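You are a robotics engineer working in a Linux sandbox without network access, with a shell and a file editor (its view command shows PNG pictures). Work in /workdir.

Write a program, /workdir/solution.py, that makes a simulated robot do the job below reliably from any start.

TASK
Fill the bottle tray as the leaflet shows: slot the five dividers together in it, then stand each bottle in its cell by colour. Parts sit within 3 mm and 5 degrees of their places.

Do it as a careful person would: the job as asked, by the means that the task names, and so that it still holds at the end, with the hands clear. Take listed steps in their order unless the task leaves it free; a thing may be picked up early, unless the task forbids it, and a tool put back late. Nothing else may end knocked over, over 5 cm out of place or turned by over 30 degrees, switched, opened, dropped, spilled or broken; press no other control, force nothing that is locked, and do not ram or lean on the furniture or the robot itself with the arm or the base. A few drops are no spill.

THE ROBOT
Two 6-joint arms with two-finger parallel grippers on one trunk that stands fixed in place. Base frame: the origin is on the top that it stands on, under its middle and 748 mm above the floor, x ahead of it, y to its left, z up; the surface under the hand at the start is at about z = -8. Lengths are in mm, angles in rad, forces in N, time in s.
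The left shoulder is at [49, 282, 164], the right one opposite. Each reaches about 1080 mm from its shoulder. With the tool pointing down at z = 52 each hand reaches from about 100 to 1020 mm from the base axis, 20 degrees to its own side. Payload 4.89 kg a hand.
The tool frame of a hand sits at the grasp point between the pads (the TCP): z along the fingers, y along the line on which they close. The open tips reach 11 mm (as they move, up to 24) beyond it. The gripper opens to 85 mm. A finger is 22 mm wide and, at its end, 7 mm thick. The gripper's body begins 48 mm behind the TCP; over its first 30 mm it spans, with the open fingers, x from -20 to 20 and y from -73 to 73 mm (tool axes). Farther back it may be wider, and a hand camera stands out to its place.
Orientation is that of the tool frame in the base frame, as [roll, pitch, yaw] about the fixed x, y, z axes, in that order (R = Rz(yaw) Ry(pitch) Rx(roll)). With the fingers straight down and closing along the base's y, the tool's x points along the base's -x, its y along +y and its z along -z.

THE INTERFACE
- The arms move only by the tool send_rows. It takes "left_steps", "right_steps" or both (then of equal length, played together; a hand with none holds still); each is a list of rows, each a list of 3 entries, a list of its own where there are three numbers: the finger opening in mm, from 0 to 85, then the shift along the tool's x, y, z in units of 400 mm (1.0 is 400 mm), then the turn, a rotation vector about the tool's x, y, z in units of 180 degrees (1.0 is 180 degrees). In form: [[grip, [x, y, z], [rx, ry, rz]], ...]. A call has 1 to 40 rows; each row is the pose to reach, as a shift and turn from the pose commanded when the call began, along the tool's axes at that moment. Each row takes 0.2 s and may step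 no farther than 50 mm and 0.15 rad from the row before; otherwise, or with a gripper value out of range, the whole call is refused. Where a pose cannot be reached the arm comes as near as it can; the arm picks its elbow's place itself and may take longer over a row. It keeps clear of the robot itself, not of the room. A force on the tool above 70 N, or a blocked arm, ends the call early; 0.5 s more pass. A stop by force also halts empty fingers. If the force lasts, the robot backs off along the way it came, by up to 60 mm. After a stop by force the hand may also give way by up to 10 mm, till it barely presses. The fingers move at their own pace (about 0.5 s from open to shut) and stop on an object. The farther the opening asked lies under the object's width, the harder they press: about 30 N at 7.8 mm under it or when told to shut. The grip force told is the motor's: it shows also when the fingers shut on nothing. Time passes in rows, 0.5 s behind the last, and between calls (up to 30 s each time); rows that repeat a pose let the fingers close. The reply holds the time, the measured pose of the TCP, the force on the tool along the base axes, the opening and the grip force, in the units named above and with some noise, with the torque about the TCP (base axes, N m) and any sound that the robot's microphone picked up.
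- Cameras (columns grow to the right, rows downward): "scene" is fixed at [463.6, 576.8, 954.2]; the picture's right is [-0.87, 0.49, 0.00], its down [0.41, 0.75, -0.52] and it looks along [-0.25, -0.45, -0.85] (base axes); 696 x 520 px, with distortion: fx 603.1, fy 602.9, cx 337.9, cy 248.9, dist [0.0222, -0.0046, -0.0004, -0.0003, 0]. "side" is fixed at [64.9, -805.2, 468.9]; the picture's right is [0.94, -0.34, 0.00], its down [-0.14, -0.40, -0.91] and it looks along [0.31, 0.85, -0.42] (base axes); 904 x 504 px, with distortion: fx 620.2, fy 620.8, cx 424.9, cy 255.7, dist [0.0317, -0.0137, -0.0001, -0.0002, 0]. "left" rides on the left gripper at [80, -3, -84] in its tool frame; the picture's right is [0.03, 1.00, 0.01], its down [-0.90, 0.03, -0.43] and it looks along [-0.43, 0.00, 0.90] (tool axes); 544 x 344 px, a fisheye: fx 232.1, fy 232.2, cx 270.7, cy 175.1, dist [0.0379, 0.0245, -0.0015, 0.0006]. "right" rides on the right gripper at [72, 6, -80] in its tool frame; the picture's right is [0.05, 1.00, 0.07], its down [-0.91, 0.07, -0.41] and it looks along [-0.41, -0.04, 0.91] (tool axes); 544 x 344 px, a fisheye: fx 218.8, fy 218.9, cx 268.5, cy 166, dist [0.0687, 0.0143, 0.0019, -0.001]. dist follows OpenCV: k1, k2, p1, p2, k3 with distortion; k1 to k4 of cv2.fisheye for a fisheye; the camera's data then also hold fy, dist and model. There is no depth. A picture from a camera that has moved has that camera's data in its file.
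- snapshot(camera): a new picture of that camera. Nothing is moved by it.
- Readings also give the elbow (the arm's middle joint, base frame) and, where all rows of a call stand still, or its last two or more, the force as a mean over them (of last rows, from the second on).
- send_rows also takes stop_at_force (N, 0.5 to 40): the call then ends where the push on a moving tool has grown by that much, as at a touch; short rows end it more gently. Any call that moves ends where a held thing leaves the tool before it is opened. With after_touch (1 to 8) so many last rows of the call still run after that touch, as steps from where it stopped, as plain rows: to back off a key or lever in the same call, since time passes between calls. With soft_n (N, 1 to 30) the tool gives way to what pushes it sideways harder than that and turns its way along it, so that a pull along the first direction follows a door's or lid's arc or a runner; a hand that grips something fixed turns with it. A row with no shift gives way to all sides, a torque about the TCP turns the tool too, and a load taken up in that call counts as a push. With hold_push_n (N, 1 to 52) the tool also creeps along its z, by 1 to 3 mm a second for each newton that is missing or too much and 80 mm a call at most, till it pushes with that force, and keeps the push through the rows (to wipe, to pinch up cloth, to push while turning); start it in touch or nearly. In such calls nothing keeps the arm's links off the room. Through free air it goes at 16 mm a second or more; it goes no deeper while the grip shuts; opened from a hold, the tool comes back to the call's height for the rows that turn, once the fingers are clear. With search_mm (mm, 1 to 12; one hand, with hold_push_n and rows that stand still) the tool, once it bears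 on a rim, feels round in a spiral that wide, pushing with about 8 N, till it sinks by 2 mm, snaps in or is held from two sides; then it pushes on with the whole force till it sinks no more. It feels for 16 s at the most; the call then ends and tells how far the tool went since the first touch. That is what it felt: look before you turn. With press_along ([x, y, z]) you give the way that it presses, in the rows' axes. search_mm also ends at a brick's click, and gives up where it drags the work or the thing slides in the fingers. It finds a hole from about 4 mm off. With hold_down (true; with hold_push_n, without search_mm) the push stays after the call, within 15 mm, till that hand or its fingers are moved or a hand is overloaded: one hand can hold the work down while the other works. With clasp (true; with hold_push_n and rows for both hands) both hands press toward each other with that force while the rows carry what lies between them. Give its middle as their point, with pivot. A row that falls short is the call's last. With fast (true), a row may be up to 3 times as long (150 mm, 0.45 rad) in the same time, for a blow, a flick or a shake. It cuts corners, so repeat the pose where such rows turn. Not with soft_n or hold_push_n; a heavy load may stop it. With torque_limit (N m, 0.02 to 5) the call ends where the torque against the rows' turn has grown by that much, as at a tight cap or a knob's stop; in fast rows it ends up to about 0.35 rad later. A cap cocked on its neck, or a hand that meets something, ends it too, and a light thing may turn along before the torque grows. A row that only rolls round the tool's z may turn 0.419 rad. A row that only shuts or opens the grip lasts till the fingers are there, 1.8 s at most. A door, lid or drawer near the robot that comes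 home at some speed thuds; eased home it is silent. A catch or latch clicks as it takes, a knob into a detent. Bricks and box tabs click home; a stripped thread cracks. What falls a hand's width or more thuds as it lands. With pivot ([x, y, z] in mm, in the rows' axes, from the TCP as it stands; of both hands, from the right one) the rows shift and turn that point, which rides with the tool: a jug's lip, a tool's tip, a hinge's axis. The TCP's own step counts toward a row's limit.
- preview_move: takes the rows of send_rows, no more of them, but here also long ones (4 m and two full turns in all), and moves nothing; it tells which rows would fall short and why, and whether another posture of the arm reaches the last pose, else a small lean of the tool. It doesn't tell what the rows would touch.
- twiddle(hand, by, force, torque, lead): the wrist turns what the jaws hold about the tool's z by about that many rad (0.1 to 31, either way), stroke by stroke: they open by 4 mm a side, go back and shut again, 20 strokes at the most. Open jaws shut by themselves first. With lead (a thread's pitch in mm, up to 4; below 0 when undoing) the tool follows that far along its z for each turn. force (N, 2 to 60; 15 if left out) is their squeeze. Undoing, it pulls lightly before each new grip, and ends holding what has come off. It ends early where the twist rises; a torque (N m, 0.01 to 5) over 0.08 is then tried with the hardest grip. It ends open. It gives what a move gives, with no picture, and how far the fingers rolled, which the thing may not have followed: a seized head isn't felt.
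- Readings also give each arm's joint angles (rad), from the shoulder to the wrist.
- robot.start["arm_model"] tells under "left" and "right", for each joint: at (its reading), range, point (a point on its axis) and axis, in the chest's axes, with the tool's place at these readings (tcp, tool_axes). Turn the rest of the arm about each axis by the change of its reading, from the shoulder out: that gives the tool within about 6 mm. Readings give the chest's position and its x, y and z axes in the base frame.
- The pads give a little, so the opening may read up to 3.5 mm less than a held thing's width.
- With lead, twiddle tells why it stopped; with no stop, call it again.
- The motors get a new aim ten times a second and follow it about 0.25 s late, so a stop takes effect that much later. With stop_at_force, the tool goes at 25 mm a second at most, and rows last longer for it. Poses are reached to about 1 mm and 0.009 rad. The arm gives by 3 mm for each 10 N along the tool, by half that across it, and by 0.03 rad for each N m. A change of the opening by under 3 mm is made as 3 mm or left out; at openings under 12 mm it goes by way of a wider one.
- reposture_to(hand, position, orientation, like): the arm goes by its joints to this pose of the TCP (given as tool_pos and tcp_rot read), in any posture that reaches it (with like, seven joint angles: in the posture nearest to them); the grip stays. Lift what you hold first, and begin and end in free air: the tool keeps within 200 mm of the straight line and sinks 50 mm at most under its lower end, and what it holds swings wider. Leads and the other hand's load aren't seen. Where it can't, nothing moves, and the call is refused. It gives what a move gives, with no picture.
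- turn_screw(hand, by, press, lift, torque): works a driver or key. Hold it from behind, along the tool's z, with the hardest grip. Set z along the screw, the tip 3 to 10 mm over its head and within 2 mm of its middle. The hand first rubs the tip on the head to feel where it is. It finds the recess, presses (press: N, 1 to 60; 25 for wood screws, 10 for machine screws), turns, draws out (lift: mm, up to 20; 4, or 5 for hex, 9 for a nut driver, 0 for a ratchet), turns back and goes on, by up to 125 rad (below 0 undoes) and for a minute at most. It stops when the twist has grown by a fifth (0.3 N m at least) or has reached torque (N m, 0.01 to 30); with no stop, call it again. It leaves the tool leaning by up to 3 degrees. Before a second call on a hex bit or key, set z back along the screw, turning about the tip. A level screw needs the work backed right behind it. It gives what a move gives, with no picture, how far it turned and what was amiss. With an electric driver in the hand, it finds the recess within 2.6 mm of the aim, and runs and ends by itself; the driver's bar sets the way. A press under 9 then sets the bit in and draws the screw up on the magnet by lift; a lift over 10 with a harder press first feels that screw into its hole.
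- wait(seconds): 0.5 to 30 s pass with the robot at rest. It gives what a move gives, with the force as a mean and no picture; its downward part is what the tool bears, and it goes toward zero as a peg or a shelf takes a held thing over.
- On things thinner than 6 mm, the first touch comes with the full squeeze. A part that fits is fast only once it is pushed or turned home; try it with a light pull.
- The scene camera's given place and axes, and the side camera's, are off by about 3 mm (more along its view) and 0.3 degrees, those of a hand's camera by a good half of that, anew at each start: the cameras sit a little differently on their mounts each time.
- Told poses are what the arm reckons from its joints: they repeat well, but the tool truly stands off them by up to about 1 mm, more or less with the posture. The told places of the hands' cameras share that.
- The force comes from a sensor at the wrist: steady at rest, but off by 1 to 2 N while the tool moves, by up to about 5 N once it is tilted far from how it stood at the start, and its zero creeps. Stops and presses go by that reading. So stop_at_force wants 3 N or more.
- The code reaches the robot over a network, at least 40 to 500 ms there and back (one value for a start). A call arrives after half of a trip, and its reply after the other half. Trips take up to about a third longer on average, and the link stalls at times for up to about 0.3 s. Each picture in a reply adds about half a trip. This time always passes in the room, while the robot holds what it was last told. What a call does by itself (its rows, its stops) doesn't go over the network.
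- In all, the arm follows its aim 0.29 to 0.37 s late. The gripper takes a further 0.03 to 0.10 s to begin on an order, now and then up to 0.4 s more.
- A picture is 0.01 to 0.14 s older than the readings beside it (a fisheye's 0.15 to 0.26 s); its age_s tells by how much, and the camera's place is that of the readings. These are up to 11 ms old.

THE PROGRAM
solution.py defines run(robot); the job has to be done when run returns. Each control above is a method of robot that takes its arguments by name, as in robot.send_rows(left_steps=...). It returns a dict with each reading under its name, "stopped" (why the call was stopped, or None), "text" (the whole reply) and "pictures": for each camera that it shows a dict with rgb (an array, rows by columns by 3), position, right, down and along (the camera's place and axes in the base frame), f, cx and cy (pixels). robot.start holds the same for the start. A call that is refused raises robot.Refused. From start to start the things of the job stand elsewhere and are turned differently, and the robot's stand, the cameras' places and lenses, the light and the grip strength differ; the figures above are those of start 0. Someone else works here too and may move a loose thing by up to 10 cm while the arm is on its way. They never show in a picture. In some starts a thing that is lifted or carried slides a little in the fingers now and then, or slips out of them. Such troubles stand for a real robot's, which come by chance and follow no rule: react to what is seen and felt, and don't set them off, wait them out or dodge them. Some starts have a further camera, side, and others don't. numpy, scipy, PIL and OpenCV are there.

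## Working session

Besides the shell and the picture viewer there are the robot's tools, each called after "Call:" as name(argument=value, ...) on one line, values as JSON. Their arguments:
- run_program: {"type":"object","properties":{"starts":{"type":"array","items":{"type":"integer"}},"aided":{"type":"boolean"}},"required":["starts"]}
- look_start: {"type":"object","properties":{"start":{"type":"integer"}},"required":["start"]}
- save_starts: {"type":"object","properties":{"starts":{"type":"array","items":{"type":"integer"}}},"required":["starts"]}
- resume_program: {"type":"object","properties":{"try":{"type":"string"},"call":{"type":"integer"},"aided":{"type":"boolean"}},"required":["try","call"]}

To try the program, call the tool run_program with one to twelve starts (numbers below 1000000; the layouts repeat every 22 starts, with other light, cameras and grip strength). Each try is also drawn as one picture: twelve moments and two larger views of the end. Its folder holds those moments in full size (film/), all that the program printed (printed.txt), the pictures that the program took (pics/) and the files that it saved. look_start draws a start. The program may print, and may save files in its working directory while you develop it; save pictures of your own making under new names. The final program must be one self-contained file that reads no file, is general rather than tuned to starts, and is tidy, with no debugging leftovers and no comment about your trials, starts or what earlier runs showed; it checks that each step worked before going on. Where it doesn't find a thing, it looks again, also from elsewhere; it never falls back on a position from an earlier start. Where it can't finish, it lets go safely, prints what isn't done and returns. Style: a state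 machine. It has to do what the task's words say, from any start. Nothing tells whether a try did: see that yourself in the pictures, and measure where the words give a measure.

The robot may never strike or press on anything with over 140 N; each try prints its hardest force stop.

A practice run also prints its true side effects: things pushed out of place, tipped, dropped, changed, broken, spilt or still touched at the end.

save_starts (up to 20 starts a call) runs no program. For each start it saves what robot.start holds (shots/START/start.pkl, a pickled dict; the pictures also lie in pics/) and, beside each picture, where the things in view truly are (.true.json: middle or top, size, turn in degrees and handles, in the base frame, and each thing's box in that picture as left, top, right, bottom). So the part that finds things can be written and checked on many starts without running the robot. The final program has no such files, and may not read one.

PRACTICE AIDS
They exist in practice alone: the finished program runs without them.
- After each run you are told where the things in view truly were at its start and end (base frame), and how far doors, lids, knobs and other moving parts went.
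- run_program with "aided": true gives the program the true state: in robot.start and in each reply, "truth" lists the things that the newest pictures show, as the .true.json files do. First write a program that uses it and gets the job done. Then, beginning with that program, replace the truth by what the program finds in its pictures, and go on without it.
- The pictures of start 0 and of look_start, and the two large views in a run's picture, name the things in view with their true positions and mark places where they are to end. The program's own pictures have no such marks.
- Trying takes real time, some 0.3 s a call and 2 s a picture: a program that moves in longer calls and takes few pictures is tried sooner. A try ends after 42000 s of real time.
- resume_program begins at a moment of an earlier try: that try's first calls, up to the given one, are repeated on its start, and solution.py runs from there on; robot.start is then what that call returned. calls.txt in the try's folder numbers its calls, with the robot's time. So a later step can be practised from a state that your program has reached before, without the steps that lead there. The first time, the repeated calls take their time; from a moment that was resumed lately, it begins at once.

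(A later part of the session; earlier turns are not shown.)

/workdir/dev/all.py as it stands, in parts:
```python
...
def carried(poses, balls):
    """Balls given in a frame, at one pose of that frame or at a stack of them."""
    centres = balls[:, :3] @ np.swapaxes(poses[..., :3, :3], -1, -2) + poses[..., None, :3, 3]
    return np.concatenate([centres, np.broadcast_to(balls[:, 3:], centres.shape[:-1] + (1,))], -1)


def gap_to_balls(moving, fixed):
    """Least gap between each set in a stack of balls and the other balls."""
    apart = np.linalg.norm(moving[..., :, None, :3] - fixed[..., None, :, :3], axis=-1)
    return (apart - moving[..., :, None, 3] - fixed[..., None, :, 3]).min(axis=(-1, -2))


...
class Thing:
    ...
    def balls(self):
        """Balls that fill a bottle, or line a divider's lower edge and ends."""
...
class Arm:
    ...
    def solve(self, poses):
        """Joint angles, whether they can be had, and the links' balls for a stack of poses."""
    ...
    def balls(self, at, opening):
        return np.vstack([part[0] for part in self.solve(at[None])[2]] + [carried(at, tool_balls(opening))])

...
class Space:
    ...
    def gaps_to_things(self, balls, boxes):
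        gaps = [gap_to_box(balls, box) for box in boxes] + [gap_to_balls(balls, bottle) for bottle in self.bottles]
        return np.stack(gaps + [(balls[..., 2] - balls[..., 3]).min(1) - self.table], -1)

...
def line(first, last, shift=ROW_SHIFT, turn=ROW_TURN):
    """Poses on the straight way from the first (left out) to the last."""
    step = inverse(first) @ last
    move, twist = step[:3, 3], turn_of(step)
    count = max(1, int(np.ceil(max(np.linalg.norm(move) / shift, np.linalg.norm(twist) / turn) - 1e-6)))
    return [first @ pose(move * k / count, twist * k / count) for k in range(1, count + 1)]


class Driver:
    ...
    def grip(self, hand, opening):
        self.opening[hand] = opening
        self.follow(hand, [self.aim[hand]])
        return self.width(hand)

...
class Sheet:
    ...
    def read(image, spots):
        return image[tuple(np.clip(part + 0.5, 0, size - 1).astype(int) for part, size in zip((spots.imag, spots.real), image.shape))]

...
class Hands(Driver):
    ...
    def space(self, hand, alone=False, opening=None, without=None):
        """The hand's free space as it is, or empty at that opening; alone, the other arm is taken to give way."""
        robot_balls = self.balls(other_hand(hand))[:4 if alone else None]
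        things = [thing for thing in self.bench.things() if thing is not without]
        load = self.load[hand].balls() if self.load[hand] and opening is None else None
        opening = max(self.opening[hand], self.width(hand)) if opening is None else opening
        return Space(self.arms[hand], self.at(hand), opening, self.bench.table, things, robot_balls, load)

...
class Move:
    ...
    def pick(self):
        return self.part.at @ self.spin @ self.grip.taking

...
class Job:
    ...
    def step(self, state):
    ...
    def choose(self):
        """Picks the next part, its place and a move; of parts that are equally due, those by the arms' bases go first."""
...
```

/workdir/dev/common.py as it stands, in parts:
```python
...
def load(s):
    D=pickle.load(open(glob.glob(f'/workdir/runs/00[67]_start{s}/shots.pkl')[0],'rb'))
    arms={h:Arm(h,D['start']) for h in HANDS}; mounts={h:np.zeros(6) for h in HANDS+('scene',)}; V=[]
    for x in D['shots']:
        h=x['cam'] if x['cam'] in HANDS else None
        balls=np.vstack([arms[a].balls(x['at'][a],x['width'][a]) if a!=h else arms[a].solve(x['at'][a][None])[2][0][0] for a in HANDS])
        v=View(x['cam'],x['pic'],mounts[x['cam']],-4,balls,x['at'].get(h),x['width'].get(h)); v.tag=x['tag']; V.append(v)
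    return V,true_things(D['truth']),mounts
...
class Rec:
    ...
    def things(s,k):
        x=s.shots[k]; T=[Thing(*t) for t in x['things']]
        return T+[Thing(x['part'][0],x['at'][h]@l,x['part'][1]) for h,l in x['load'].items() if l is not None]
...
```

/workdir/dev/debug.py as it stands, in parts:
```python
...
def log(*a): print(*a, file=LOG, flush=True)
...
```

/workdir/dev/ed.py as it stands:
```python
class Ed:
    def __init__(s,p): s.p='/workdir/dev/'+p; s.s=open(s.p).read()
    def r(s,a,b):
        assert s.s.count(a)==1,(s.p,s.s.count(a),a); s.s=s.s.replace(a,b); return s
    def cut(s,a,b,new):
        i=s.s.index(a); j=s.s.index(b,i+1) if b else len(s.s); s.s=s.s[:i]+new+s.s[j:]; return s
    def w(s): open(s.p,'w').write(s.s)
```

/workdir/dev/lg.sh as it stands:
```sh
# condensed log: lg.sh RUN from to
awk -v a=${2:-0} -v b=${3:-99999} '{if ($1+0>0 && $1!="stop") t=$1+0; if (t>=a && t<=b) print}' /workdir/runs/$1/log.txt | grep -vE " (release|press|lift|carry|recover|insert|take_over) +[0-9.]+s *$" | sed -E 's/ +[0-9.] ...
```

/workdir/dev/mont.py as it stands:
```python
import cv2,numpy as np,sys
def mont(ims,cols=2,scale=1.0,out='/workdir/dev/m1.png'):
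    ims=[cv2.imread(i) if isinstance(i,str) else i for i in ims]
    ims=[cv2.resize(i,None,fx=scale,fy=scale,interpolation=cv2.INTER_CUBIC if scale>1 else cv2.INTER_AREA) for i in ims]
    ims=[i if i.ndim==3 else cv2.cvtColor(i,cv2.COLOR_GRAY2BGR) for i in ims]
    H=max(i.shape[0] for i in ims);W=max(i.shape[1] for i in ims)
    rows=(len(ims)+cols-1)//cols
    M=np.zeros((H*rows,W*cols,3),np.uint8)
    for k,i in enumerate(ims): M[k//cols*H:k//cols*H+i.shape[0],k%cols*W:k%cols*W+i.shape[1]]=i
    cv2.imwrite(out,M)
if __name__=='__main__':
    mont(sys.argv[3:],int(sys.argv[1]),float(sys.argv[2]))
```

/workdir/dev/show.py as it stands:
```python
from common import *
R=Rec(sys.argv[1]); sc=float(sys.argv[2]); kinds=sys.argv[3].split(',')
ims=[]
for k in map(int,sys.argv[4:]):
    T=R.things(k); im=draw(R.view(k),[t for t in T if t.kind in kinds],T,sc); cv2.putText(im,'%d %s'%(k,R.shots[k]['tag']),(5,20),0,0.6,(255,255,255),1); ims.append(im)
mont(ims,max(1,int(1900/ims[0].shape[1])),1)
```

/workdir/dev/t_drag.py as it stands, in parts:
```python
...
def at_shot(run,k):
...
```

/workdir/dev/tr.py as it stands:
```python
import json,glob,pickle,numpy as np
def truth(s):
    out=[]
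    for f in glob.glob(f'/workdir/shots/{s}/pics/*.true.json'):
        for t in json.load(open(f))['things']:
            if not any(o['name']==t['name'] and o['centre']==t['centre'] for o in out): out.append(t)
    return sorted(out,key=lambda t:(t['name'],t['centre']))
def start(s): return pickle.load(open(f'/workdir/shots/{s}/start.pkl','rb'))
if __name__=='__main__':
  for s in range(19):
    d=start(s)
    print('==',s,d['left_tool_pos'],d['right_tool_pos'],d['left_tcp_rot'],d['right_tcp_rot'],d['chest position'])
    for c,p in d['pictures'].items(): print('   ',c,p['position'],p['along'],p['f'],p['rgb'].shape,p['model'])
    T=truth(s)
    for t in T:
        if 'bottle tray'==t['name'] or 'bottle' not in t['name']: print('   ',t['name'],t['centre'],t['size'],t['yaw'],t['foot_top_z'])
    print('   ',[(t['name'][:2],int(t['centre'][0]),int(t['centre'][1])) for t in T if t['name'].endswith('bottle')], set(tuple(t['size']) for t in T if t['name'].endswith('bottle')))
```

Call:
run_program(starts=[118,125,129,133,135,137,139,143], aided=true)

```text
start 118: the program ran to its end; ended at 1442 s after 868 calls; force stops 0; side effects: none; picture: runs/023_start118/film.png
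truly, at the start (base frame, mm): bottle tray middle [226.0, 80.0, 22.0], turned 176.0 degrees; long divider middle [329.0, 308.0, 34.0], turned -18.0 degrees; short divider middle [351.0, 377.0, 42.0], turned 162.0 degrees; short divider middle [340.0, 342.0, 42.0], turned 162.0 degrees; short divider middle [318.0, 274.0, 42.0], turned 162.0 degrees; short divider middle [307.0, 240.0, 42.0], turned 162.0 degrees; floor polish bottle middle [283.0, -282.0, 51.0], turned -1.0 degrees; floor polish bottle middle [241.0, -36.0, 51.0], turned -71.0 degrees; lemon oil bottle middle [390.0, -177.0, 51.0], turned -22.0 degrees; lemon oil bottle middle [488.0, -174.0, 51.0], turned 1.0 degrees; pine wash bottle middle [303.0, -107.0, 51.0], turned -84.0 degrees; pine wash bottle middle [158.0, -313.0, 51.0], turned -92.0 degrees; rinse aid bottle middle [424.0, 14.0, 51.0], turned 29.0 degrees; rinse aid bottle middle [416.0, -61.0, 51.0], turned 45.0 degrees; silver dip bottle middle [121.0, -67.0, 51.0], turned 22.0 degrees; silver dip bottle middle [178.0, -177.0, 51.0], turned -5.0 degrees
truly, at the end (base frame, mm): bottle tray middle [227.0, 81.0, 22.0], turned 176.0 degrees; long divider middle [227.0, 82.0, 30.0], turned -4.0 degrees; short divider middle [203.0, 83.0, 38.0], turned 86.0 degrees; short divider middle [155.0, 87.0, 38.0], turned 86.0 degrees; short divider middle [299.0, 77.0, 38.0], turned -94.0 degrees; short divider middle [251.0, 80.0, 38.0], turned 86.0 degrees; floor polish bottle middle [133.0, 111.0, 55.0], turned 63.0 degrees; floor polish bottle middle [130.0, 64.0, 55.0], turned 75.0 degrees; lemon oil bottle middle [182.0, 110.0, 55.0], turned 19.0 degrees; lemon oil bottle middle [178.0, 61.0, 55.0], turned 42.0 degrees; pine wash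 bottle middle [225.0, 56.0, 55.0], turned -66.0 degrees; pine wash bottle middle [228.0, 104.0, 55.0], turned -73.0 degrees; rinse aid bottle middle [274.0, 54.0, 55.0], turned 25.0 degrees; rinse aid bottle middle [276.0, 102.0, 55.0], turned 64.0 degrees; silver dip bottle middle [327.0, 98.0, 55.0], turned 18.0 degrees; silver dip bottle middle [321.0, 51.0, 55.0], turned -15.0 degrees
carry: INJECTED: the held thing left the tool
lift: INJECTED: the held thing left the tool
carry: INJECTED: the held thing left the tool
drag: no grip could take the short divider as it lay
carry: INJECTED: the held thing left the tool
drag: no grip could take the white bottle as it lay
The tray is filled.

start 125: the program ran to its end; ended at 1864 s after 1043 calls; force stops 0; side effects: none; picture: runs/023_start125/film.png
truly, at the start (base frame, mm): bottle tray middle [294.0, 60.0, 19.0], turned -105.0 degrees; long divider middle [348.0, 299.0, 31.0], turned 2.0 degrees; short divider middle [345.0, 371.0, 39.0], turned -178.0 degrees; short divider middle [347.0, 335.0, 39.0], turned -178.0 degrees; short divider middle [350.0, 263.0, 39.0], turned -178.0 degrees; short divider middle [351.0, 227.0, 39.0], turned -178.0 degrees; floor polish bottle middle [258.0, -134.0, 48.0], turned 21.0 degrees; floor polish bottle middle [124.0, -211.0, 48.0], turned -144.0 degrees; lemon oil bottle middle [452.0, -168.0, 48.0], turned 176.0 degrees; lemon oil bottle middle [466.0, -275.0, 48.0], turned 132.0 degrees; pine wash bottle middle [112.0, -29.0, 48.0], turned 90.0 degrees; pine wash bottle middle [270.0, -263.0, 48.0], turned -23.0 degrees; rinse aid bottle middle [387.0, -247.0, 48.0], turned 18.0 degrees; rinse aid bottle middle [198.0, -223.0, 48.0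], turned 8.0 degrees; silver dip bottle middle [266.0, -333.0, 48.0], turned 44.0 degrees; silver dip bottle middle [392.0, -27.0, 48.0], turned 11.0 degrees
truly, at the end (base frame, mm): bottle tray middle [294.0, 60.0, 19.0], turned -105.0 degrees; long divider middle [294.0, 60.0, 27.0], turned -106.0 degrees; short divider middle [275.0, -9.0, 35.0], turned -15.0 degrees; short divider middle [313.0, 129.0, 35.0], turned 164.0 degrees; short divider middle [301.0, 83.0, 35.0], turned 164.0 degrees; short divider middle [288.0, 37.0, 35.0], turned 164.0 degrees; floor polish bottle middle [297.0, 159.0, 52.0], turned 28.0 degrees; floor polish bottle middle [343.0, 146.0, 52.0], turned -116.0 degrees; lemon oil bottle middle [283.0, 113.0, 52.0], turned 144.0 degrees; lemon oil bottle middle [331.0, 100.0, 52.0], turned -176.0 degrees; pine wash bottle middle [270.0, 65.0, 52.0], turned 75.0 degrees; pine wash bottle middle [316.0, 54.0, 52.0], turned -160.0 degrees; rinse aid bottle middle [258.0, 20.0, 52.0], turned 44.0 degrees; rinse aid bottle middle [305.0, 7.0, 52.0], turned 16.0 degrees; silver dip bottle middle [293.0, -40.0, 52.0], turned 95.0 degrees; silver dip bottle middle [245.0, -26.0, 52.0], turned -66.0 degrees
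carry: INJECTED: the held thing left the tool
carry: INJECTED: the held thing left the tool
approach: the short divider is not where it was
lift: INJECTED: the held thing left the tool
carry: INJECTED: the held thing left the tool
approach: the green bottle is not where it was
carry: INJECTED: the held thing left the tool
carry: stopped in row 5 (right hand): the held thing left the tool; the commanded pose is now the measured one
drag: no grip could take the yellow bottle as it lay
The tray is filled.

start 129: the program ran to its end; ended at 775 s after 480 calls; force stops 0; side effects: lot long is still touched; picture: runs/023_start129/film.png
truly, at the start (base frame, mm): bottle tray middle [207.0, 91.0, 20.0], turned -87.0 degrees; long divider middle [240.0, 369.0, 32.0], turned 33.0 degrees; short divider middle [201.0, 429.0, 40.0], turned -147.0 degrees; short divider middle [220.0, 399.0, 40.0], turned -147.0 degrees; short divider middle [259.0, 338.0, 40.0], turned -147.0 degrees; short divider middle [278.0, 308.0, 40.0], turned -147.0 degrees; floor polish bottle middle [336.0, -77.0, 49.0], turned 3.0 degrees; floor polish bottle middle [397.0, -158.0, 49.0], turned 26.0 degrees; lemon oil bottle middle [275.0, -245.0, 49.0], turned 85.0 degrees; lemon oil bottle middle [66.0, -120.0, 49.0], turned 7.0 degrees; pine wash bottle middle [223.0, -290.0, 49.0], turned -5.0 degrees; pine wash bottle middle [255.0, -146.0, 49.0], turned 138.0 degrees; rinse aid bottle middle [342.0, -334.0, 49.0], turned -150.0 degrees; rinse aid bottle middle [436.0, -222.0, 49.0], turned 168.0 degrees; silver dip bottle middle [362.0, 34.0, 49.0], turned 69.0 degrees; silver dip bottle middle [339.0, -184.0, 49.0], turned 2.0 degrees
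truly, at the end (base frame, mm): bottle tray middle [156.0, 140.0, 20.0], turned -85.0 degrees; long divider middle [155.0, 140.0, 89.0], turned 95.0 degrees; short divider middle [149.0, 208.0, 131.0], turned 3.0 degrees; short divider middle [152.0, 171.0, 123.0], turned -177.0 degrees; short divider middle [259.0, 338.0, 40.0], turned -147.0 degrees; short divider middle [279.0, 308.0, 40.0], turned -147.0 degrees; floor polish bottle middle [336.0, -77.0, 49.0], turned 3.0 degrees; floor polish bottle middle [397.0, -158.0, 49.0], turned 26.0 degrees; lemon oil bottle middle [275.0, -245.0, 49.0], turned 85.0 degrees; lemon oil bottle middle [66.0, -120.0, 49.0], turned 7.0 degrees; pine wash bottle middle [223.0, -290.0, 49.0], turned -5.0 degrees; pine wash bottle middle [255.0, -146.0, 49.0], turned 138.0 degrees; rinse aid bottle middle [342.0, -334.0, 49.0], turned -150.0 degrees; rinse aid bottle middle [436.0, -222.0, 49.0], turned 168.0 degrees; silver dip bottle middle [362.0, 34.0, 49.0], turned 69.0 degrees; silver dip bottle middle [339.0, -184.0, 49.0], turned 2.0 degrees
feel: the tray's floor was not felt where it was seen
align: the short divider is askew over its place
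carry: INJECTED: the held thing left the tool
solution.py", line 720, in edges_of
    return divider_edges(thing, eye)
  File "solution.py", line 655, in divider_edges
    outline = box_outline(thing.size, eye)
  File "solution.py", line 630, in box_outline
    return np.vstack(rows)
           ~~~~~~~~~^^^^^^
    return _nx.concatenate(arrs, 0, dtype=dtype, casting=casting)
           ~~~~~~~~~~~~~~~^^^^^^^^^^^^^^^^^^^^^^^^^^^^^^^^^^^^^^^
ValueError: need at least one array to concatenate

start 133: the program ran to its end; ended at 1483 s after 845 calls; force stops 0; side effects: none; picture: runs/023_start133/film.png
truly, at the start (base frame, mm): bottle tray middle [231.0, 122.0, 14.0], turned -46.0 degrees; long divider middle [300.0, 412.0, 26.0], turned -26.0 degrees; short divider middle [331.0, 477.0, 34.0], turned 154.0 degrees; short divider middle [316.0, 445.0, 34.0], turned 154.0 degrees; short divider middle [285.0, 380.0, 34.0], turned 154.0 degrees; short divider middle [269.0, 347.0, 34.0], turned 154.0 degrees; floor polish bottle middle [485.0, -180.0, 43.0], turned -178.0 degrees; floor polish bottle middle [375.0, -194.0, 43.0], turned -72.0 degrees; lemon oil bottle middle [256.0, -180.0, 43.0], turned -18.0 degrees; lemon oil bottle middle [458.0, -52.0, 43.0], turned -12.0 degrees; pine wash bottle middle [314.0, -289.0, 43.0], turned 25.0 degrees; pine wash bottle middle [177.0, -281.0, 43.0], turned -8.0 degrees; rinse aid bottle middle [303.0, -33.0, 43.0], turned -40.0 degrees; rinse aid bottle middle [429.0, -129.0, 43.0], turned -28.0 degrees; silver dip bottle middle [451.0, -279.0, 43.0], turned 25.0 degrees; silver dip bottle middle [222.0, -133.0, 43.0], turned 131.0 degrees
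truly, at the end (base frame, mm): bottle tray middle [232.0, 122.0, 14.0], turned -46.0 degrees; long divider middle [232.0, 122.0, 22.0], turned -46.0 degrees; short divider middle [215.0, 139.0, 30.0], turned 44.0 degrees; short divider middle [249.0, 105.0, 30.0], turned -136.0 degrees; short divider middle [282.0, 70.0, 30.0], turned 44.0 degrees; short divider middle [182.0, 174.0, 30.0], turned 44.0 degrees; floor polish bottle middle [147.0, 174.0, 47.0], turned -111.0 degrees; floor polish bottle middle [183.0, 209.0, 47.0], turned -28.0 degrees; lemon oil bottle middle [182.0, 140.0, 47.0], turned 175.0 degrees; lemon oil bottle middle [217.0, 174.0, 47.0], turned 32.0 degrees; pine wash bottle middle [214.0, 106.0, 47.0], turned 92.0 degrees; pine wash bottle middle [249.0, 140.0, 47.0], turned -34.0 degrees; rinse aid bottle middle [283.0, 105.0, 47.0], turned -13.0 degrees; rinse aid bottle middle [249.0, 70.0, 47.0], turned 16.0 degrees; silver dip bottle middle [282.0, 36.0, 47.0], turned 70.0 degrees; silver dip bottle middle [317.0, 70.0, 47.0], turned 150.0 degrees
carry: INJECTED: the held thing left the tool
carry: INJECTED: the held thing left the tool
carry: INJECTED: the held thing left the tool
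carry: INJECTED: the held thing left the tool
carry: INJECTED: the held thing left the tool
The tray is filled.

start 135: the program ran to its end; ended at 1160 s after 749 calls; force stops 0; side effects: none; picture: runs/023_start135/film.png
truly, at the start (base frame, mm): bottle tray middle [261.0, 9.0, 15.0], turned -153.0 degrees; long divider middle [254.0, 258.0, 27.0], turned 44.0 degrees; short divider middle [204.0, 310.0, 35.0], turned -136.0 degrees; short divider middle [229.0, 284.0, 35.0], turned -136.0 degrees; short divider middle [279.0, 232.0, 35.0], turned -136.0 degrees; short divider middle [304.0, 206.0, 35.0], turned -136.0 degrees; floor polish bottle middle [439.0, 5.0, 44.0], turned -16.0 degrees; floor polish bottle middle [171.0, -171.0, 44.0], turned 98.0 degrees; lemon oil bottle middle [412.0, -396.0, 44.0], turned 169.0 degrees; lemon oil bottle middle [360.0, -281.0, 44.0], turned -12.0 degrees; pine wash bottle middle [163.0, -252.0, 44.0], turned 162.0 degrees; pine wash bottle middle [249.0, -139.0, 44.0], turned -19.0 degrees; rinse aid bottle middle [438.0, -106.0, 44.0], turned 46.0 degrees; rinse aid bottle middle [303.0, -274.0, 44.0], turned 6.0 degrees; silver dip bottle middle [352.0, -89.0, 44.0], turned 18.0 degrees; silver dip bottle middle [508.0, -184.0, 44.0], turned 163.0 degrees
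truly, at the end (base frame, mm): bottle tray middle [261.0, 9.0, 15.0], turned -153.0 degrees; long divider middle [261.0, 9.0, 23.0], turned 27.0 degrees; short divider middle [326.0, 41.0, 31.0], turned -63.0 degrees; short divider middle [283.0, 19.0, 31.0], turned -63.0 degrees; short divider middle [240.0, -2.0, 31.0], turned 117.0 degrees; short divider middle [197.0, -24.0, 31.0], turned 116.0 degrees; floor polish bottle middle [337.0, 73.0, 48.0], turned 5.0 degrees; floor polish bottle middle [358.0, 32.0, 48.0], turned 102.0 degrees; lemon oil bottle middle [294.0, 53.0, 48.0], turned -120.0 degrees; lemon oil bottle middle [315.0, 9.0, 48.0], turned 37.0 degrees; pine wash bottle middle [273.0, -13.0, 48.0], turned 166.0 degrees; pine wash bottle middle [251.0, 29.0, 48.0], turned 8.0 degrees; rinse aid bottle middle [207.0, 8.0, 48.0], turned 72.0 degrees; rinse aid bottle middle [229.0, -35.0, 48.0], turned 56.0 degrees; silver dip bottle middle [187.0, -56.0, 48.0], turned 44.0 degrees; silver dip bottle middle [166.0, -12.0, 48.0], turned -80.0 degrees
carry: INJECTED: the held thing left the tool
lift: INJECTED: the held thing left the tool
carry: INJECTED: the held thing left the tool
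carry: INJECTED: the held thing left the tool
The tray is filled.

start 137: the program ran to its end; ended at 1213 s after 708 calls; force stops 0; side effects: none; picture: runs/023_start137/film.png
truly, at the start (base frame, mm): bottle tray middle [253.0, -36.0, 22.0], turned -79.0 degrees; long divider middle [194.0, 224.0, 34.0], turned -1.0 degrees; short divider middle [201.0, 296.0, 42.0], turned 180.0 degrees; short divider middle [201.0, 260.0, 42.0], turned 179.0 degrees; short divider middle [201.0, 188.0, 42.0], turned 180.0 degrees; short divider middle [201.0, 152.0, 42.0], turned 180.0 degrees; floor polish bottle middle [542.0, -185.0, 51.0], turned -57.0 degrees; floor polish bottle middle [428.0, -179.0, 51.0], turned -16.0 degrees; lemon oil bottle middle [90.0, -176.0, 51.0], turned -136.0 degrees; lemon oil bottle middle [343.0, -302.0, 51.0], turned 22.0 degrees; pine wash bottle middle [397.0, -362.0, 51.0], turned 11.0 degrees; pine wash bottle middle [213.0, -364.0, 51.0], turned -142.0 degrees; rinse aid bottle middle [487.0, -359.0, 51.0], turned 10.0 degrees; rinse aid bottle middle [263.0, -523.0, 51.0], turned 38.0 degrees; silver dip bottle middle [438.0, -257.0, 51.0], turned -67.0 degrees; silver dip bottle middle [337.0, -200.0, 51.0], turned 74.0 degrees
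truly, at the end (base frame, mm): bottle tray middle [255.0, -38.0, 22.0], turned -78.0 degrees; long divider middle [255.0, -38.0, 30.0], turned 102.0 degrees; short divider middle [240.0, 33.0, 38.0], turned -168.0 degrees; short divider middle [250.0, -14.0, 38.0], turned -168.0 degrees; short divider middle [260.0, -61.0, 38.0], turned -168.0 degrees; short divider middle [270.0, -108.0, 38.0], turned -168.0 degrees; floor polish bottle middle [210.0, 52.0, 55.0], turned -22.0 degrees; floor polish bottle middle [259.0, 62.0, 55.0], turned 19.0 degrees; lemon oil bottle middle [269.0, 15.0, 55.0], turned -147.0 degrees; lemon oil bottle middle [221.0, 5.0, 55.0], turned 79.0 degrees; pine wash bottle middle [231.0, -43.0, 55.0], turned 68.0 degrees; pine wash bottle middle [278.0, -33.0, 55.0], turned -63.0 degrees; rinse aid bottle middle [241.0, -91.0, 55.0], turned 67.0 degrees; rinse aid bottle middle [289.0, -80.0, 55.0], turned 67.0 degrees; silver dip bottle middle [252.0, -136.0, 55.0], turned -78.0 degrees; silver dip bottle middle [298.0, -126.0, 55.0], turned 86.0 degrees
carry: INJECTED: the held thing left the tool
lift: INJECTED: the held thing left the tool
carry: INJECTED: the held thing left the tool
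carry: INJECTED: the held thing left the tool
The tray is filled.

start 139: the program ran to its end; ended at 1068 s after 730 calls; force stops 0; side effects: none; picture: runs/023_start139/film.png
truly, at the start (base frame, mm): bottle tray middle [280.0, -126.0, 14.0], turned 12.0 degrees; long divider middle [374.0, 190.0, 26.0], turned 10.0 degrees; short divider middle [361.0, 261.0, 34.0], turned -170.0 degrees; short divider middle [367.0, 226.0, 34.0], turned -170.0 degrees; short divider middle [380.0, 155.0, 34.0], turned -170.0 degrees; short divider middle [386.0, 119.0, 34.0], turned -170.0 degrees; floor polish bottle middle [475.0, -253.0, 43.0], turned -62.0 degrees; floor polish bottle middle [278.0, -470.0, 43.0], turned 23.0 degrees; lemon oil bottle middle [550.0, -385.0, 43.0], turned 145.0 degrees; lemon oil bottle middle [326.0, -222.0, 43.0], turned 113.0 degrees; pine wash bottle middle [452.0, -163.0, 43.0], turned 24.0 degrees; pine wash bottle middle [281.0, -373.0, 43.0], turned 32.0 degrees; rinse aid bottle middle [162.0, -310.0, 43.0], turned 122.0 degrees; rinse aid bottle middle [276.0, -539.0, 43.0], turned -27.0 degrees; silver dip bottle middle [400.0, -279.0, 43.0], turned 89.0 degrees; silver dip bottle middle [127.0, -191.0, 43.0], turned 16.0 degrees
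truly, at the end (base frame, mm): bottle tray middle [282.0, -129.0, 14.0], turned 13.0 degrees; long divider middle [282.0, -129.0, 22.0], turned 13.0 degrees; short divider middle [352.0, -112.0, 30.0], turned 103.0 degrees; short divider middle [305.0, -123.0, 30.0], turned 104.0 degrees; short divider middle [211.0, -145.0, 30.0], turned -77.0 degrees; short divider middle [258.0, -134.0, 30.0], turned 103.0 degrees; floor polish bottle middle [369.0, -82.0, 47.0], turned -26.0 degrees; floor polish bottle middle [381.0, -130.0, 47.0], turned 104.0 degrees; lemon oil bottle middle [323.0, -94.0, 47.0], turned -157.0 degrees; lemon oil bottle middle [333.0, -140.0, 47.0], turned 126.0 degrees; pine wash bottle middle [276.0, -107.0, 47.0], turned 37.0 degrees; pine wash bottle middle [287.0, -152.0, 47.0], turned 90.0 degrees; rinse aid bottle middle [241.0, -162.0, 47.0], turned 136.0 degrees; rinse aid bottle middle [229.0, -117.0, 47.0], turned 76.0 degrees; silver dip bottle middle [182.0, -128.0, 47.0], turned 125.0 degrees; silver dip bottle middle [194.0, -174.0, 47.0], turned 7.0 degrees
carry: INJECTED: the held thing left the tool
carry: INJECTED: the held thing left the tool
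The tray is filled.

start 143: the program ran to its end; ended at 1202 s after 686 calls; force stops 0; side effects: none; picture: runs/023_start143/film.png
truly, at the start (base frame, mm): bottle tray middle [256.0, 18.0, 13.0], turned 8.0 degrees; long divider middle [225.0, 244.0, 25.0], turned 43.0 degrees; short divider middle [177.0, 297.0, 33.0], turned -137.0 degrees; short divider middle [201.0, 271.0, 33.0], turned -137.0 degrees; short divider middle [250.0, 218.0, 33.0], turned -137.0 degrees; short divider middle [274.0, 191.0, 33.0], turned -137.0 degrees; floor polish bottle middle [399.0, -324.0, 42.0], turned -41.0 degrees; floor polish bottle middle [489.0, 15.0, 42.0], turned 143.0 degrees; lemon oil bottle middle [269.0, -280.0, 42.0], turned -53.0 degrees; lemon oil bottle middle [209.0, -286.0, 42.0], turned 16.0 degrees; pine wash bottle middle [604.0, -119.0, 42.0], turned -16.0 degrees; pine wash bottle middle [504.0, -146.0, 42.0], turned -7.0 degrees; rinse aid bottle middle [414.0, -201.0, 42.0], turned 5.0 degrees; rinse aid bottle middle [432.0, -113.0, 42.0], turned 45.0 degrees; silver dip bottle middle [374.0, -128.0, 42.0], turned -4.0 degrees; silver dip bottle middle [255.0, -149.0, 42.0], turned 9.0 degrees
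truly, at the end (base frame, mm): bottle tray middle [257.0, 15.0, 13.0], turned 8.0 degrees; long divider middle [257.0, 15.0, 21.0], turned 8.0 degrees; short divider middle [328.0, 26.0, 29.0], turned -81.0 degrees; short divider middle [185.0, 4.0, 29.0], turned 98.0 degrees; short divider middle [280.0, 19.0, 29.0], turned 99.0 degrees; short divider middle [233.0, 12.0, 29.0], turned 98.0 degrees; floor polish bottle middle [355.0, 6.0, 46.0], turned 13.0 degrees; floor polish bottle middle [349.0, 52.0, 46.0], turned 129.0 degrees; lemon oil bottle middle [301.0, 46.0, 46.0], turned -27.0 degrees; lemon oil bottle middle [309.0, -2.0, 46.0], turned 69.0 degrees; pine wash bottle middle [253.0, 40.0, 46.0], turned 14.0 degrees; pine wash bottle middle [261.0, -9.0, 46.0], turned 24.0 degrees; rinse aid bottle middle [212.0, -16.0, 46.0], turned 40.0 degrees; rinse aid bottle middle [205.0, 31.0, 46.0], turned 77.0 degrees; silver dip bottle middle [158.0, 23.0, 46.0], turned 27.0 degrees; silver dip bottle middle [165.0, -22.0, 46.0], turned 40.0 degrees
carry: INJECTED: the held thing left the tool
carry: INJECTED: the held thing left the tool
carry: INJECTED: the held thing left the tool
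The tray is filled.
```

```bash
cd /workdir/dev; ls ../runs/023_start129 ../runs/014_start100; sh lg.sh 023_start129 | awk '!/examine/ || /err/' | sed -E 's/ dir\[[^]]*\]//; s/ bottle//g' | cut -c1-150 | grep -vE "^ [0-9]+ [0-9]+ (choose|grasp|show) $" | head -70
```

```text
../runs/014_start100:
calls.txt
film
film.png
pics
printed.txt
solution.py

../runs/023_start129:
calls.txt
film
film.png
log.txt
pics
printed.txt
shots.pkl
solution.py
no side camera
inject {'long': 0.25, 'short': 0.4, 'bottle': 0.25, 'rows': (2, 22), 'most': 5}
 30 0 survey miss [] []
 stop left [206.3 90.5 66.3] F [-0.1 0. 2. ] w 0.0 the force [] short 58.7
 56 9 feel miss [] []
 84 10 survey miss [] []
 stop left [156.3 140.7 24.2] F [0.3 0. 0.7] w 0.0 the force [] short 16.8
 103 19 feel miss [] []
 144 20 calibrate miss [] []
 144 26 choose long at [239.4 368.8 31.2] by right w4 p[ 0. 46.] cost 16.1 
 156 26 approach err[-0.6 -0.9 -0.8] tilt 0.0/0 1.00/1.00/182 d[-0.4 -0.6 0. -0. -0. -0.2]
 177 27 align err[-0.3 -0.2 -0.3] tilt 0.5/0 0.81/0.97/284 d[-0.1 0.1 0.4 0.4 0.1 0. ] n6 W 
 stop right [157.1 141.6 58.7] F [-0.6 0.1 0.9] w 4.0 the forc [] short 6.7
 191 31 check off [-0.8 -0.1] 1.00/1.00/124 true err[-0. -0.8 -0.8] tilt 0.0/0
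 191 32 choose short at [200.5 429. 39.2] by left w4 p[20. 58.] cost 17.6 
 204 32 approach err[-0. 0.4 -0.8] tilt 0.0/0 0.92/0.99/93 d[ 0.6 0.1 -0. 0. -0. -0.1]
 234 33 align err[0. 0.6 0.4] tilt 28.8/28 0.95/0.95/133 d[ -1. -0.1 0.3 0.2 -11.6 -0.2] n86 W 
 252 35 review 
 265 38 align err[-0.4 -0.2 -0. ] tilt 0.3/0 0.92/0.88/127 d[ 0.4 0.2 -0.2 0. 0.5 -0.1] n6 W 
 stop left [119. 209.9 78.9] F [-1.5 -2. 1.3] w 4.0 out of reach ["rm can: row 20 (row 20: the arm would meet the robot's body; short by 5.0 mm and 0.
 274 42 align err[2.5 0.4 0.8] tilt 0.3/0 0.97/0.99/87 d[-2.4 0.2 0.6 -0. -0.1 0.1] n3 W 
 stop left [118.7 209.8 78.1] F [-1.5 -2.2 0.8] w 4.0 out of reach ["rm can: row 2 (row 2: the arm would meet the robot's body; short by 3.0 mm and 0.
 280 44 align err[2.5 0.2 1. ] tilt 0.3/0 0.95/0.99/85 d[ 0. -0.2 0.2 -0. -0. 0.1] n3 W 
 stop left [116.8 210.5 75.6] F [-1.2 -2.2 1.1] w 4.0 out of reach ["rm can: row 3 (row 3: the arm would meet the robot's body; short by 3.0 mm and 0.
 286 46 align err[ 0.4 0.1 -0.5] tilt 0.4/0 0.95/0.93/82 d[ 1.4 -0.1 -0.7 0.2 0. -0.1] n3 W 
 stop left [118.2 210.6 78.5] F [-2. -2.1 -1.1] w 4.0 out of reach ["rm can: row 2 (row 2: the arm would meet the robot's body; short by 6.0 mm and 0.
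 stop left [134.1 208.3 109.6] F [-1.6 -1.5 -0.2] w 0.0 out of reach ["rm can: row 5 (row 5: the arm would meet the robot's body; short by 6.0 mm and 
 301 48 check 
 331 49 search miss [('short', None)] [] leads [([149.6, 213. , 45.9])]
 362 54 examine miss [] [('short', ([149.4, 213.1, 46.1]), 'err[-0.6 0.1 0.1] tilt 0.4/1')]
 385 59 inspect miss [] [('short', ([149.4, 213.1, 46.1]), 'err[-0.6 0.1 0.1] tilt 0.4/1')]
 385 62 choose short at [149.4 213.1 46.1] by left w4 p[20. 58.] cost 3.7 ENGAGED 
 394 62 approach err[-0.6 0.1 0.1] tilt 0.4/1 1.00/0.99/74 d[ 0.4 0.3 0. 0. 0. -0. ]
 stop left [169.6 214.4 71.1] F [ 0. -0.6 0.6] w 4.0 the force [] short 5.4
 stop left [148.9 215.7 94.2] F [0.4 0. 1.7] w 0.0 the force [] short 10.0
 416 63 check off [ 0.6 -0.6] 1.00/0.99/54 true err[-0.4 0.3 -0.8] tilt 0.0/0
 416 64 choose short at [219.8 398.5 39.2] by right w4 p[20. 58.] cost 17.5 
 432 64 approach err[-0.2 -0.4 -0.8] tilt 0.0/0 0.95/0.72/57 d[ 0.1 0.1 0. -0. 0. -0.3]
 stop right [173.8 167. 161.9] F [-0.3 0.6 0.6] w 0.0 INJECTED: the held thing left the tool [] short 0.7
 476 65 search miss [('short', None)] [] leads [([152.2, 171. , 84.4])]
 502 70 examine miss [] [('short', ([152.2, 170.9, 84. ]), 'err[-0.8 -0.1 -0. ] tilt 7.4/7')]
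 522 75 inspect miss [] [('short', ([152.2, 170.9, 84. ]), 'err[-0.8 -0.1 -0. ] tilt 7.4/7')]
 522 78 choose short at [152.2 170.9 84. ] by left w4 p[20. 58.] cost 2.8 
 526 78 approach err[-0.8 -0.1 -0. ] tilt 7.4/7 0.90/0.99/93 d[ 1.1 0.2 1.7 0.1 -0.7 -0. ]
 547 79 align err[0.2 0. 0.3] tilt 0.2/0 0.93/0.97/135 d[-0.5 0.1 0.3 0.2 0.3 -0.1] n6 W 
 stop left [134.8 162.9 112.8] F [-0.2 0.2 2.4] w 4.0 the force [] short 48.3
 554 83 align err[-0.4 -0. -0.3] tilt 0.7/0 0.89/0.80/129 d[-0.1 -0.2 0.1 -0.4 0.3 -0. ] n3 W 
 stop left [135. 161.9 112.8] F [0.1 0.1 0.9] w 4.0 the force [] short 47.5
 561 85 align err[-0.6 0.4 0.1] tilt 0.3/0 0.95/0.95/132 d[ 0.3 0.1 0. 0.2 -0.4 -0.1] n3 W 
 stop left [132.2 162.8 112.8] F [-0.3 0. 1. ] w 4.0 the force [] short 48.4
 569 87 align err[-0.6 0.4 -0.4] tilt 0.3/0 0.92/0.84/131 d[-0.2 0.2 -0. -0.3 0.4 0.1] n3 W 
 stop left [136.7 162.4 113.2] F [-0.1 0. 1.4] w 4.0 the force [] short 48.3
 stop left [154.6 161.1 136. ] F [-0.1 0.6 2.5] w 0.0 the force [] short 51.8
 584 89 check 
 611 90 search miss [('short', None)] [] leads [([155.9, 163.3, 77.3])]
 640 95 examine miss [] [('short', ([151.1, 202. , 77.1]), 'err[ 0.1 -0. -0.9] tilt 1.5/1')]
 660 100 inspect miss [('short', None), ('long', None)] [('short', ([151.1, 202. , 77.1]), 'err[ 0.1 -0. -0.9] tilt 1.5/1')]
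 682 103 search miss [('short', None), ('long', None)] [('short', ([151.2, 201.8, 77.1]), 'err[ 0.2 -0.2 -0.9] tilt 1.5/1')] leads [([156.3, 163.9, 77
 712 108 examine miss [('long', None)] [('short', ([151.2, 201.8, 77.1]), 'err[ 0.2 -0.2 -0.9] tilt 1.5/1'), ('short', ([156.4, 163.9, 76.9]), 'err[ 0
 740 113 examine miss [] [('short', ([151.2, 201.8, 77.1]), 'err[ 0.2 -0.2 -0.9] tilt 1.5/1'), ('short', ([156.4, 163.9, 76.9]), 'err[ 0.4 -0.1 -0.1] 
 740 118 choose long at [161.2 126.9 49.7] by left w4 p[ 0. 46.] cost 7.9 
 749 118 approach err[ 0.2 -0.1 -0.3] tilt 10.9/11 0.86/1.00/78 d[ 0.5 -0.1 0.1 0. 0.1 0. ]
Traceback (most recent call last):
 File "solution.py", line 2395, in run
 state = job.step(state); m = job.move; out = ''
 File "solution.py", line 1890, in step
 return state()
 File "solution.py", line 2220, in align
 self.measure(face_on=move.watched or move.part.kind == "bottle")
 ~~~~~~~~~~~~^^^^^^^^^^^^^^^^^^^^^^^^^^^^^^^^^^^^^^^^^^^^^^^^^^^^
```

```bash
cd /workdir/dev; python show.py 023_start129 1.15 long 32 34 76 80 82 84; python - <<'E'
import glob,re,numpy as np
from common import Rec
for f in sorted(glob.glob('/workdir/runs/0[12]*/log.txt')):
    L=open(f).read().split('\n'); out=[]
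    for i,l in enumerate(L):
        if 'the held' in l and 'INJ' not in l and 'stop' in l:
            p=np.array([float(x) for x in re.findall(r'-?\d+\.?\d*',l)[:3]])
            c=[x for x in L[:i] if ' choose ' in x and ' at ' in x][-1]; g=[x for x in L[:i] if ' grasp ' in x][-1]
            q=np.array([float(x) for x in re.findall(r'-?\d+\.?\d*',c[c.find(' at '):])[:3]])
            try: tr=Rec(f.split('/')[3]).things(20)[0].middle
            except Exception: continue
            out.append('%s dt%d from%d tray%d z%d'%(c.split()[3],int(L[i+1].split()[0])-int(g.split()[0]) if L[i+1].split()[0].isdigit() else -1,np.hypot(*(p-q)[:2]),np.hypot(*(p-tr)[:2]),p[2]))
    if out: print(f[14:-8],out)
E
```

```text
010_start1 ['0.0s dt1 from24 tray233 z239']
011_start25 ['0.0s dt43 from0 tray199 z120', '0.0s dt2 from134 tray81 z229']Traceback (most recent call last):
  File "<stdin>", line 8, in <module>
IndexError: list index out of range
```

View /workdir/dev/m1.png

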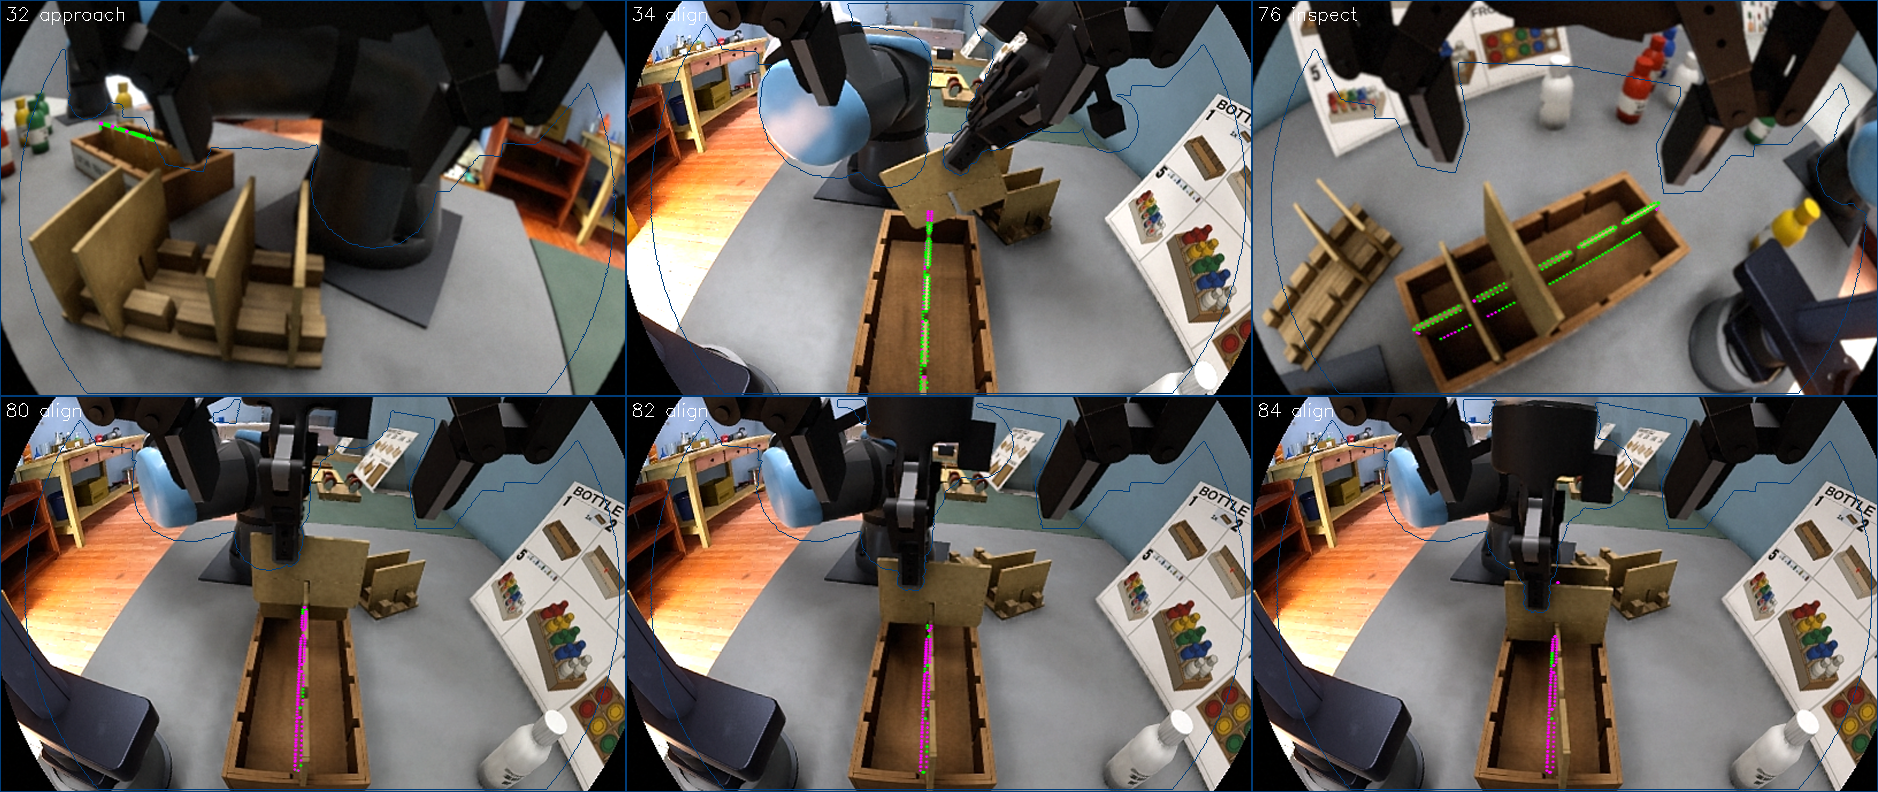

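```bash
cd /workdir/dev; python - <<'E'
from ed import Ed
Ed('dry.py').r("return s.feel","return s.calibrate").w()
E
cat > t_carry.py <<'E'
from t_drag import *
j,R=at_shot('023_start129',32); H=j.hands
st=j.choose(); m=j.move; print(m.hand,m.grip.tool[:3,2],m.part.middle,m.pick[:3,2],m.pick[:3,3])
follow=H.follow
def f(hand,way,**k):
    if H.load[hand] and len(way):
        P=[H.aim[hand]]
        for t in way: P+=line(P[-1],t,25,0.3)
        P=np.array(P); _,_,(u,mi,lo)=H.arms[hand].solve(P); L=carried(P,H.load[hand].balls()); sp=H.space(hand,True)
        for p,a,b in list(zip(P,gap_to_balls(L,u),sp.gaps_to_things(L,sp.boxes).min(1)))[:12]: print('  ',p[:3,3].round(),'own %.0f things %.0f'%(a,b))
    return follow(hand,way,**k)
H.follow=f
while st.__name__!='show': print(st.__name__); st=j.step(st)
E
python t_carry.py; python - <<'E'
import glob,re,numpy as np
from common import Rec
for f in sorted(glob.glob('/workdir/runs/0[12]*/log.txt')):
    L=open(f).read().split('\n'); out=[]
    for i,l in enumerate(L):
        if 'the held' in l and 'INJ' not in l and 'stop' in l:
          try:
            p=np.array([float(x) for x in re.findall(r'-?\d+\.?\d*',l)[:3]])
            c=[x for x in L[:i] if ' choose ' in x and ' at ' in x][-1]
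            q=np.array([float(x) for x in re.findall(r'-?\d+\.?\d*',c[c.find(' at '):])[:3]])
            tr=Rec(f.split('/')[3]).things(20)[0].middle
            out.append('%s from%d tray%d z%d'%(c.split()[4],np.hypot(*(p-q)[:2]),np.hypot(*(p-tr)[:2]),p[2]))
          except Exception: continue
    if out: print(f[14:-8],out)
E
```

```text
left [-0.52 -0.   -0.85] [200.52 429.02  39.2 ] [-0.44 -0.28 -0.85] [223.12 443.38  73.24]
approach
grasp
lift
   [223. 443.  73.] own 16 things -6
   [223. 443.  73.] own 16 things -6
   [223. 443.  93.] own -1 things -1
   [223. 443. 115.] own -16 things 21
   [223. 443. 137.] own -29 things 30
   [223. 443. 158.] own -35 things 35
carry
   [223. 443. 158.] own -35 things 35
   [223. 443. 177.] own -35 things 46
   [223. 443. 197.] own -35 things 62
   [223. 443. 216.] own -35 things 79
   [223. 443. 235.] own -35 things 97
   [225. 440. 235.] own -33 things 94
   [227. 436. 235.] own -32 things 93
   [228. 433. 235.] own -29 things 93
   [230. 429. 235.] own -27 things 93
   [231. 425. 235.] own -25 things 92
   [233. 421. 235.] own -22 things 91
   [234. 417. 235.] own -19 things 90
010_start1 ['white from24 tray233 z239']
011_start25 ['red from0 tray199 z120', 'red from134 tray81 z229']
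011_start33 ['long from1 tray229 z141', 'short from41 tray163 z191']
013_start45 ['yellow from1 tray286 z129']
013_start47 ['short from64 tray139 z192']
017_start47 ['long from0 tray248 z133']
018_start75 ['short from71 tray285 z128']
020_start26 ['long from97 tray72 z66']
021_start112 ['red from156 tray213 z235']
021_start125 ['short from20 tray196 z144', 'white from52 tray138 z221', 'white from48 tray102 z109', 'green from0 tray323 z127']
023_start125 ['yellow from68 tray208 z234']
```

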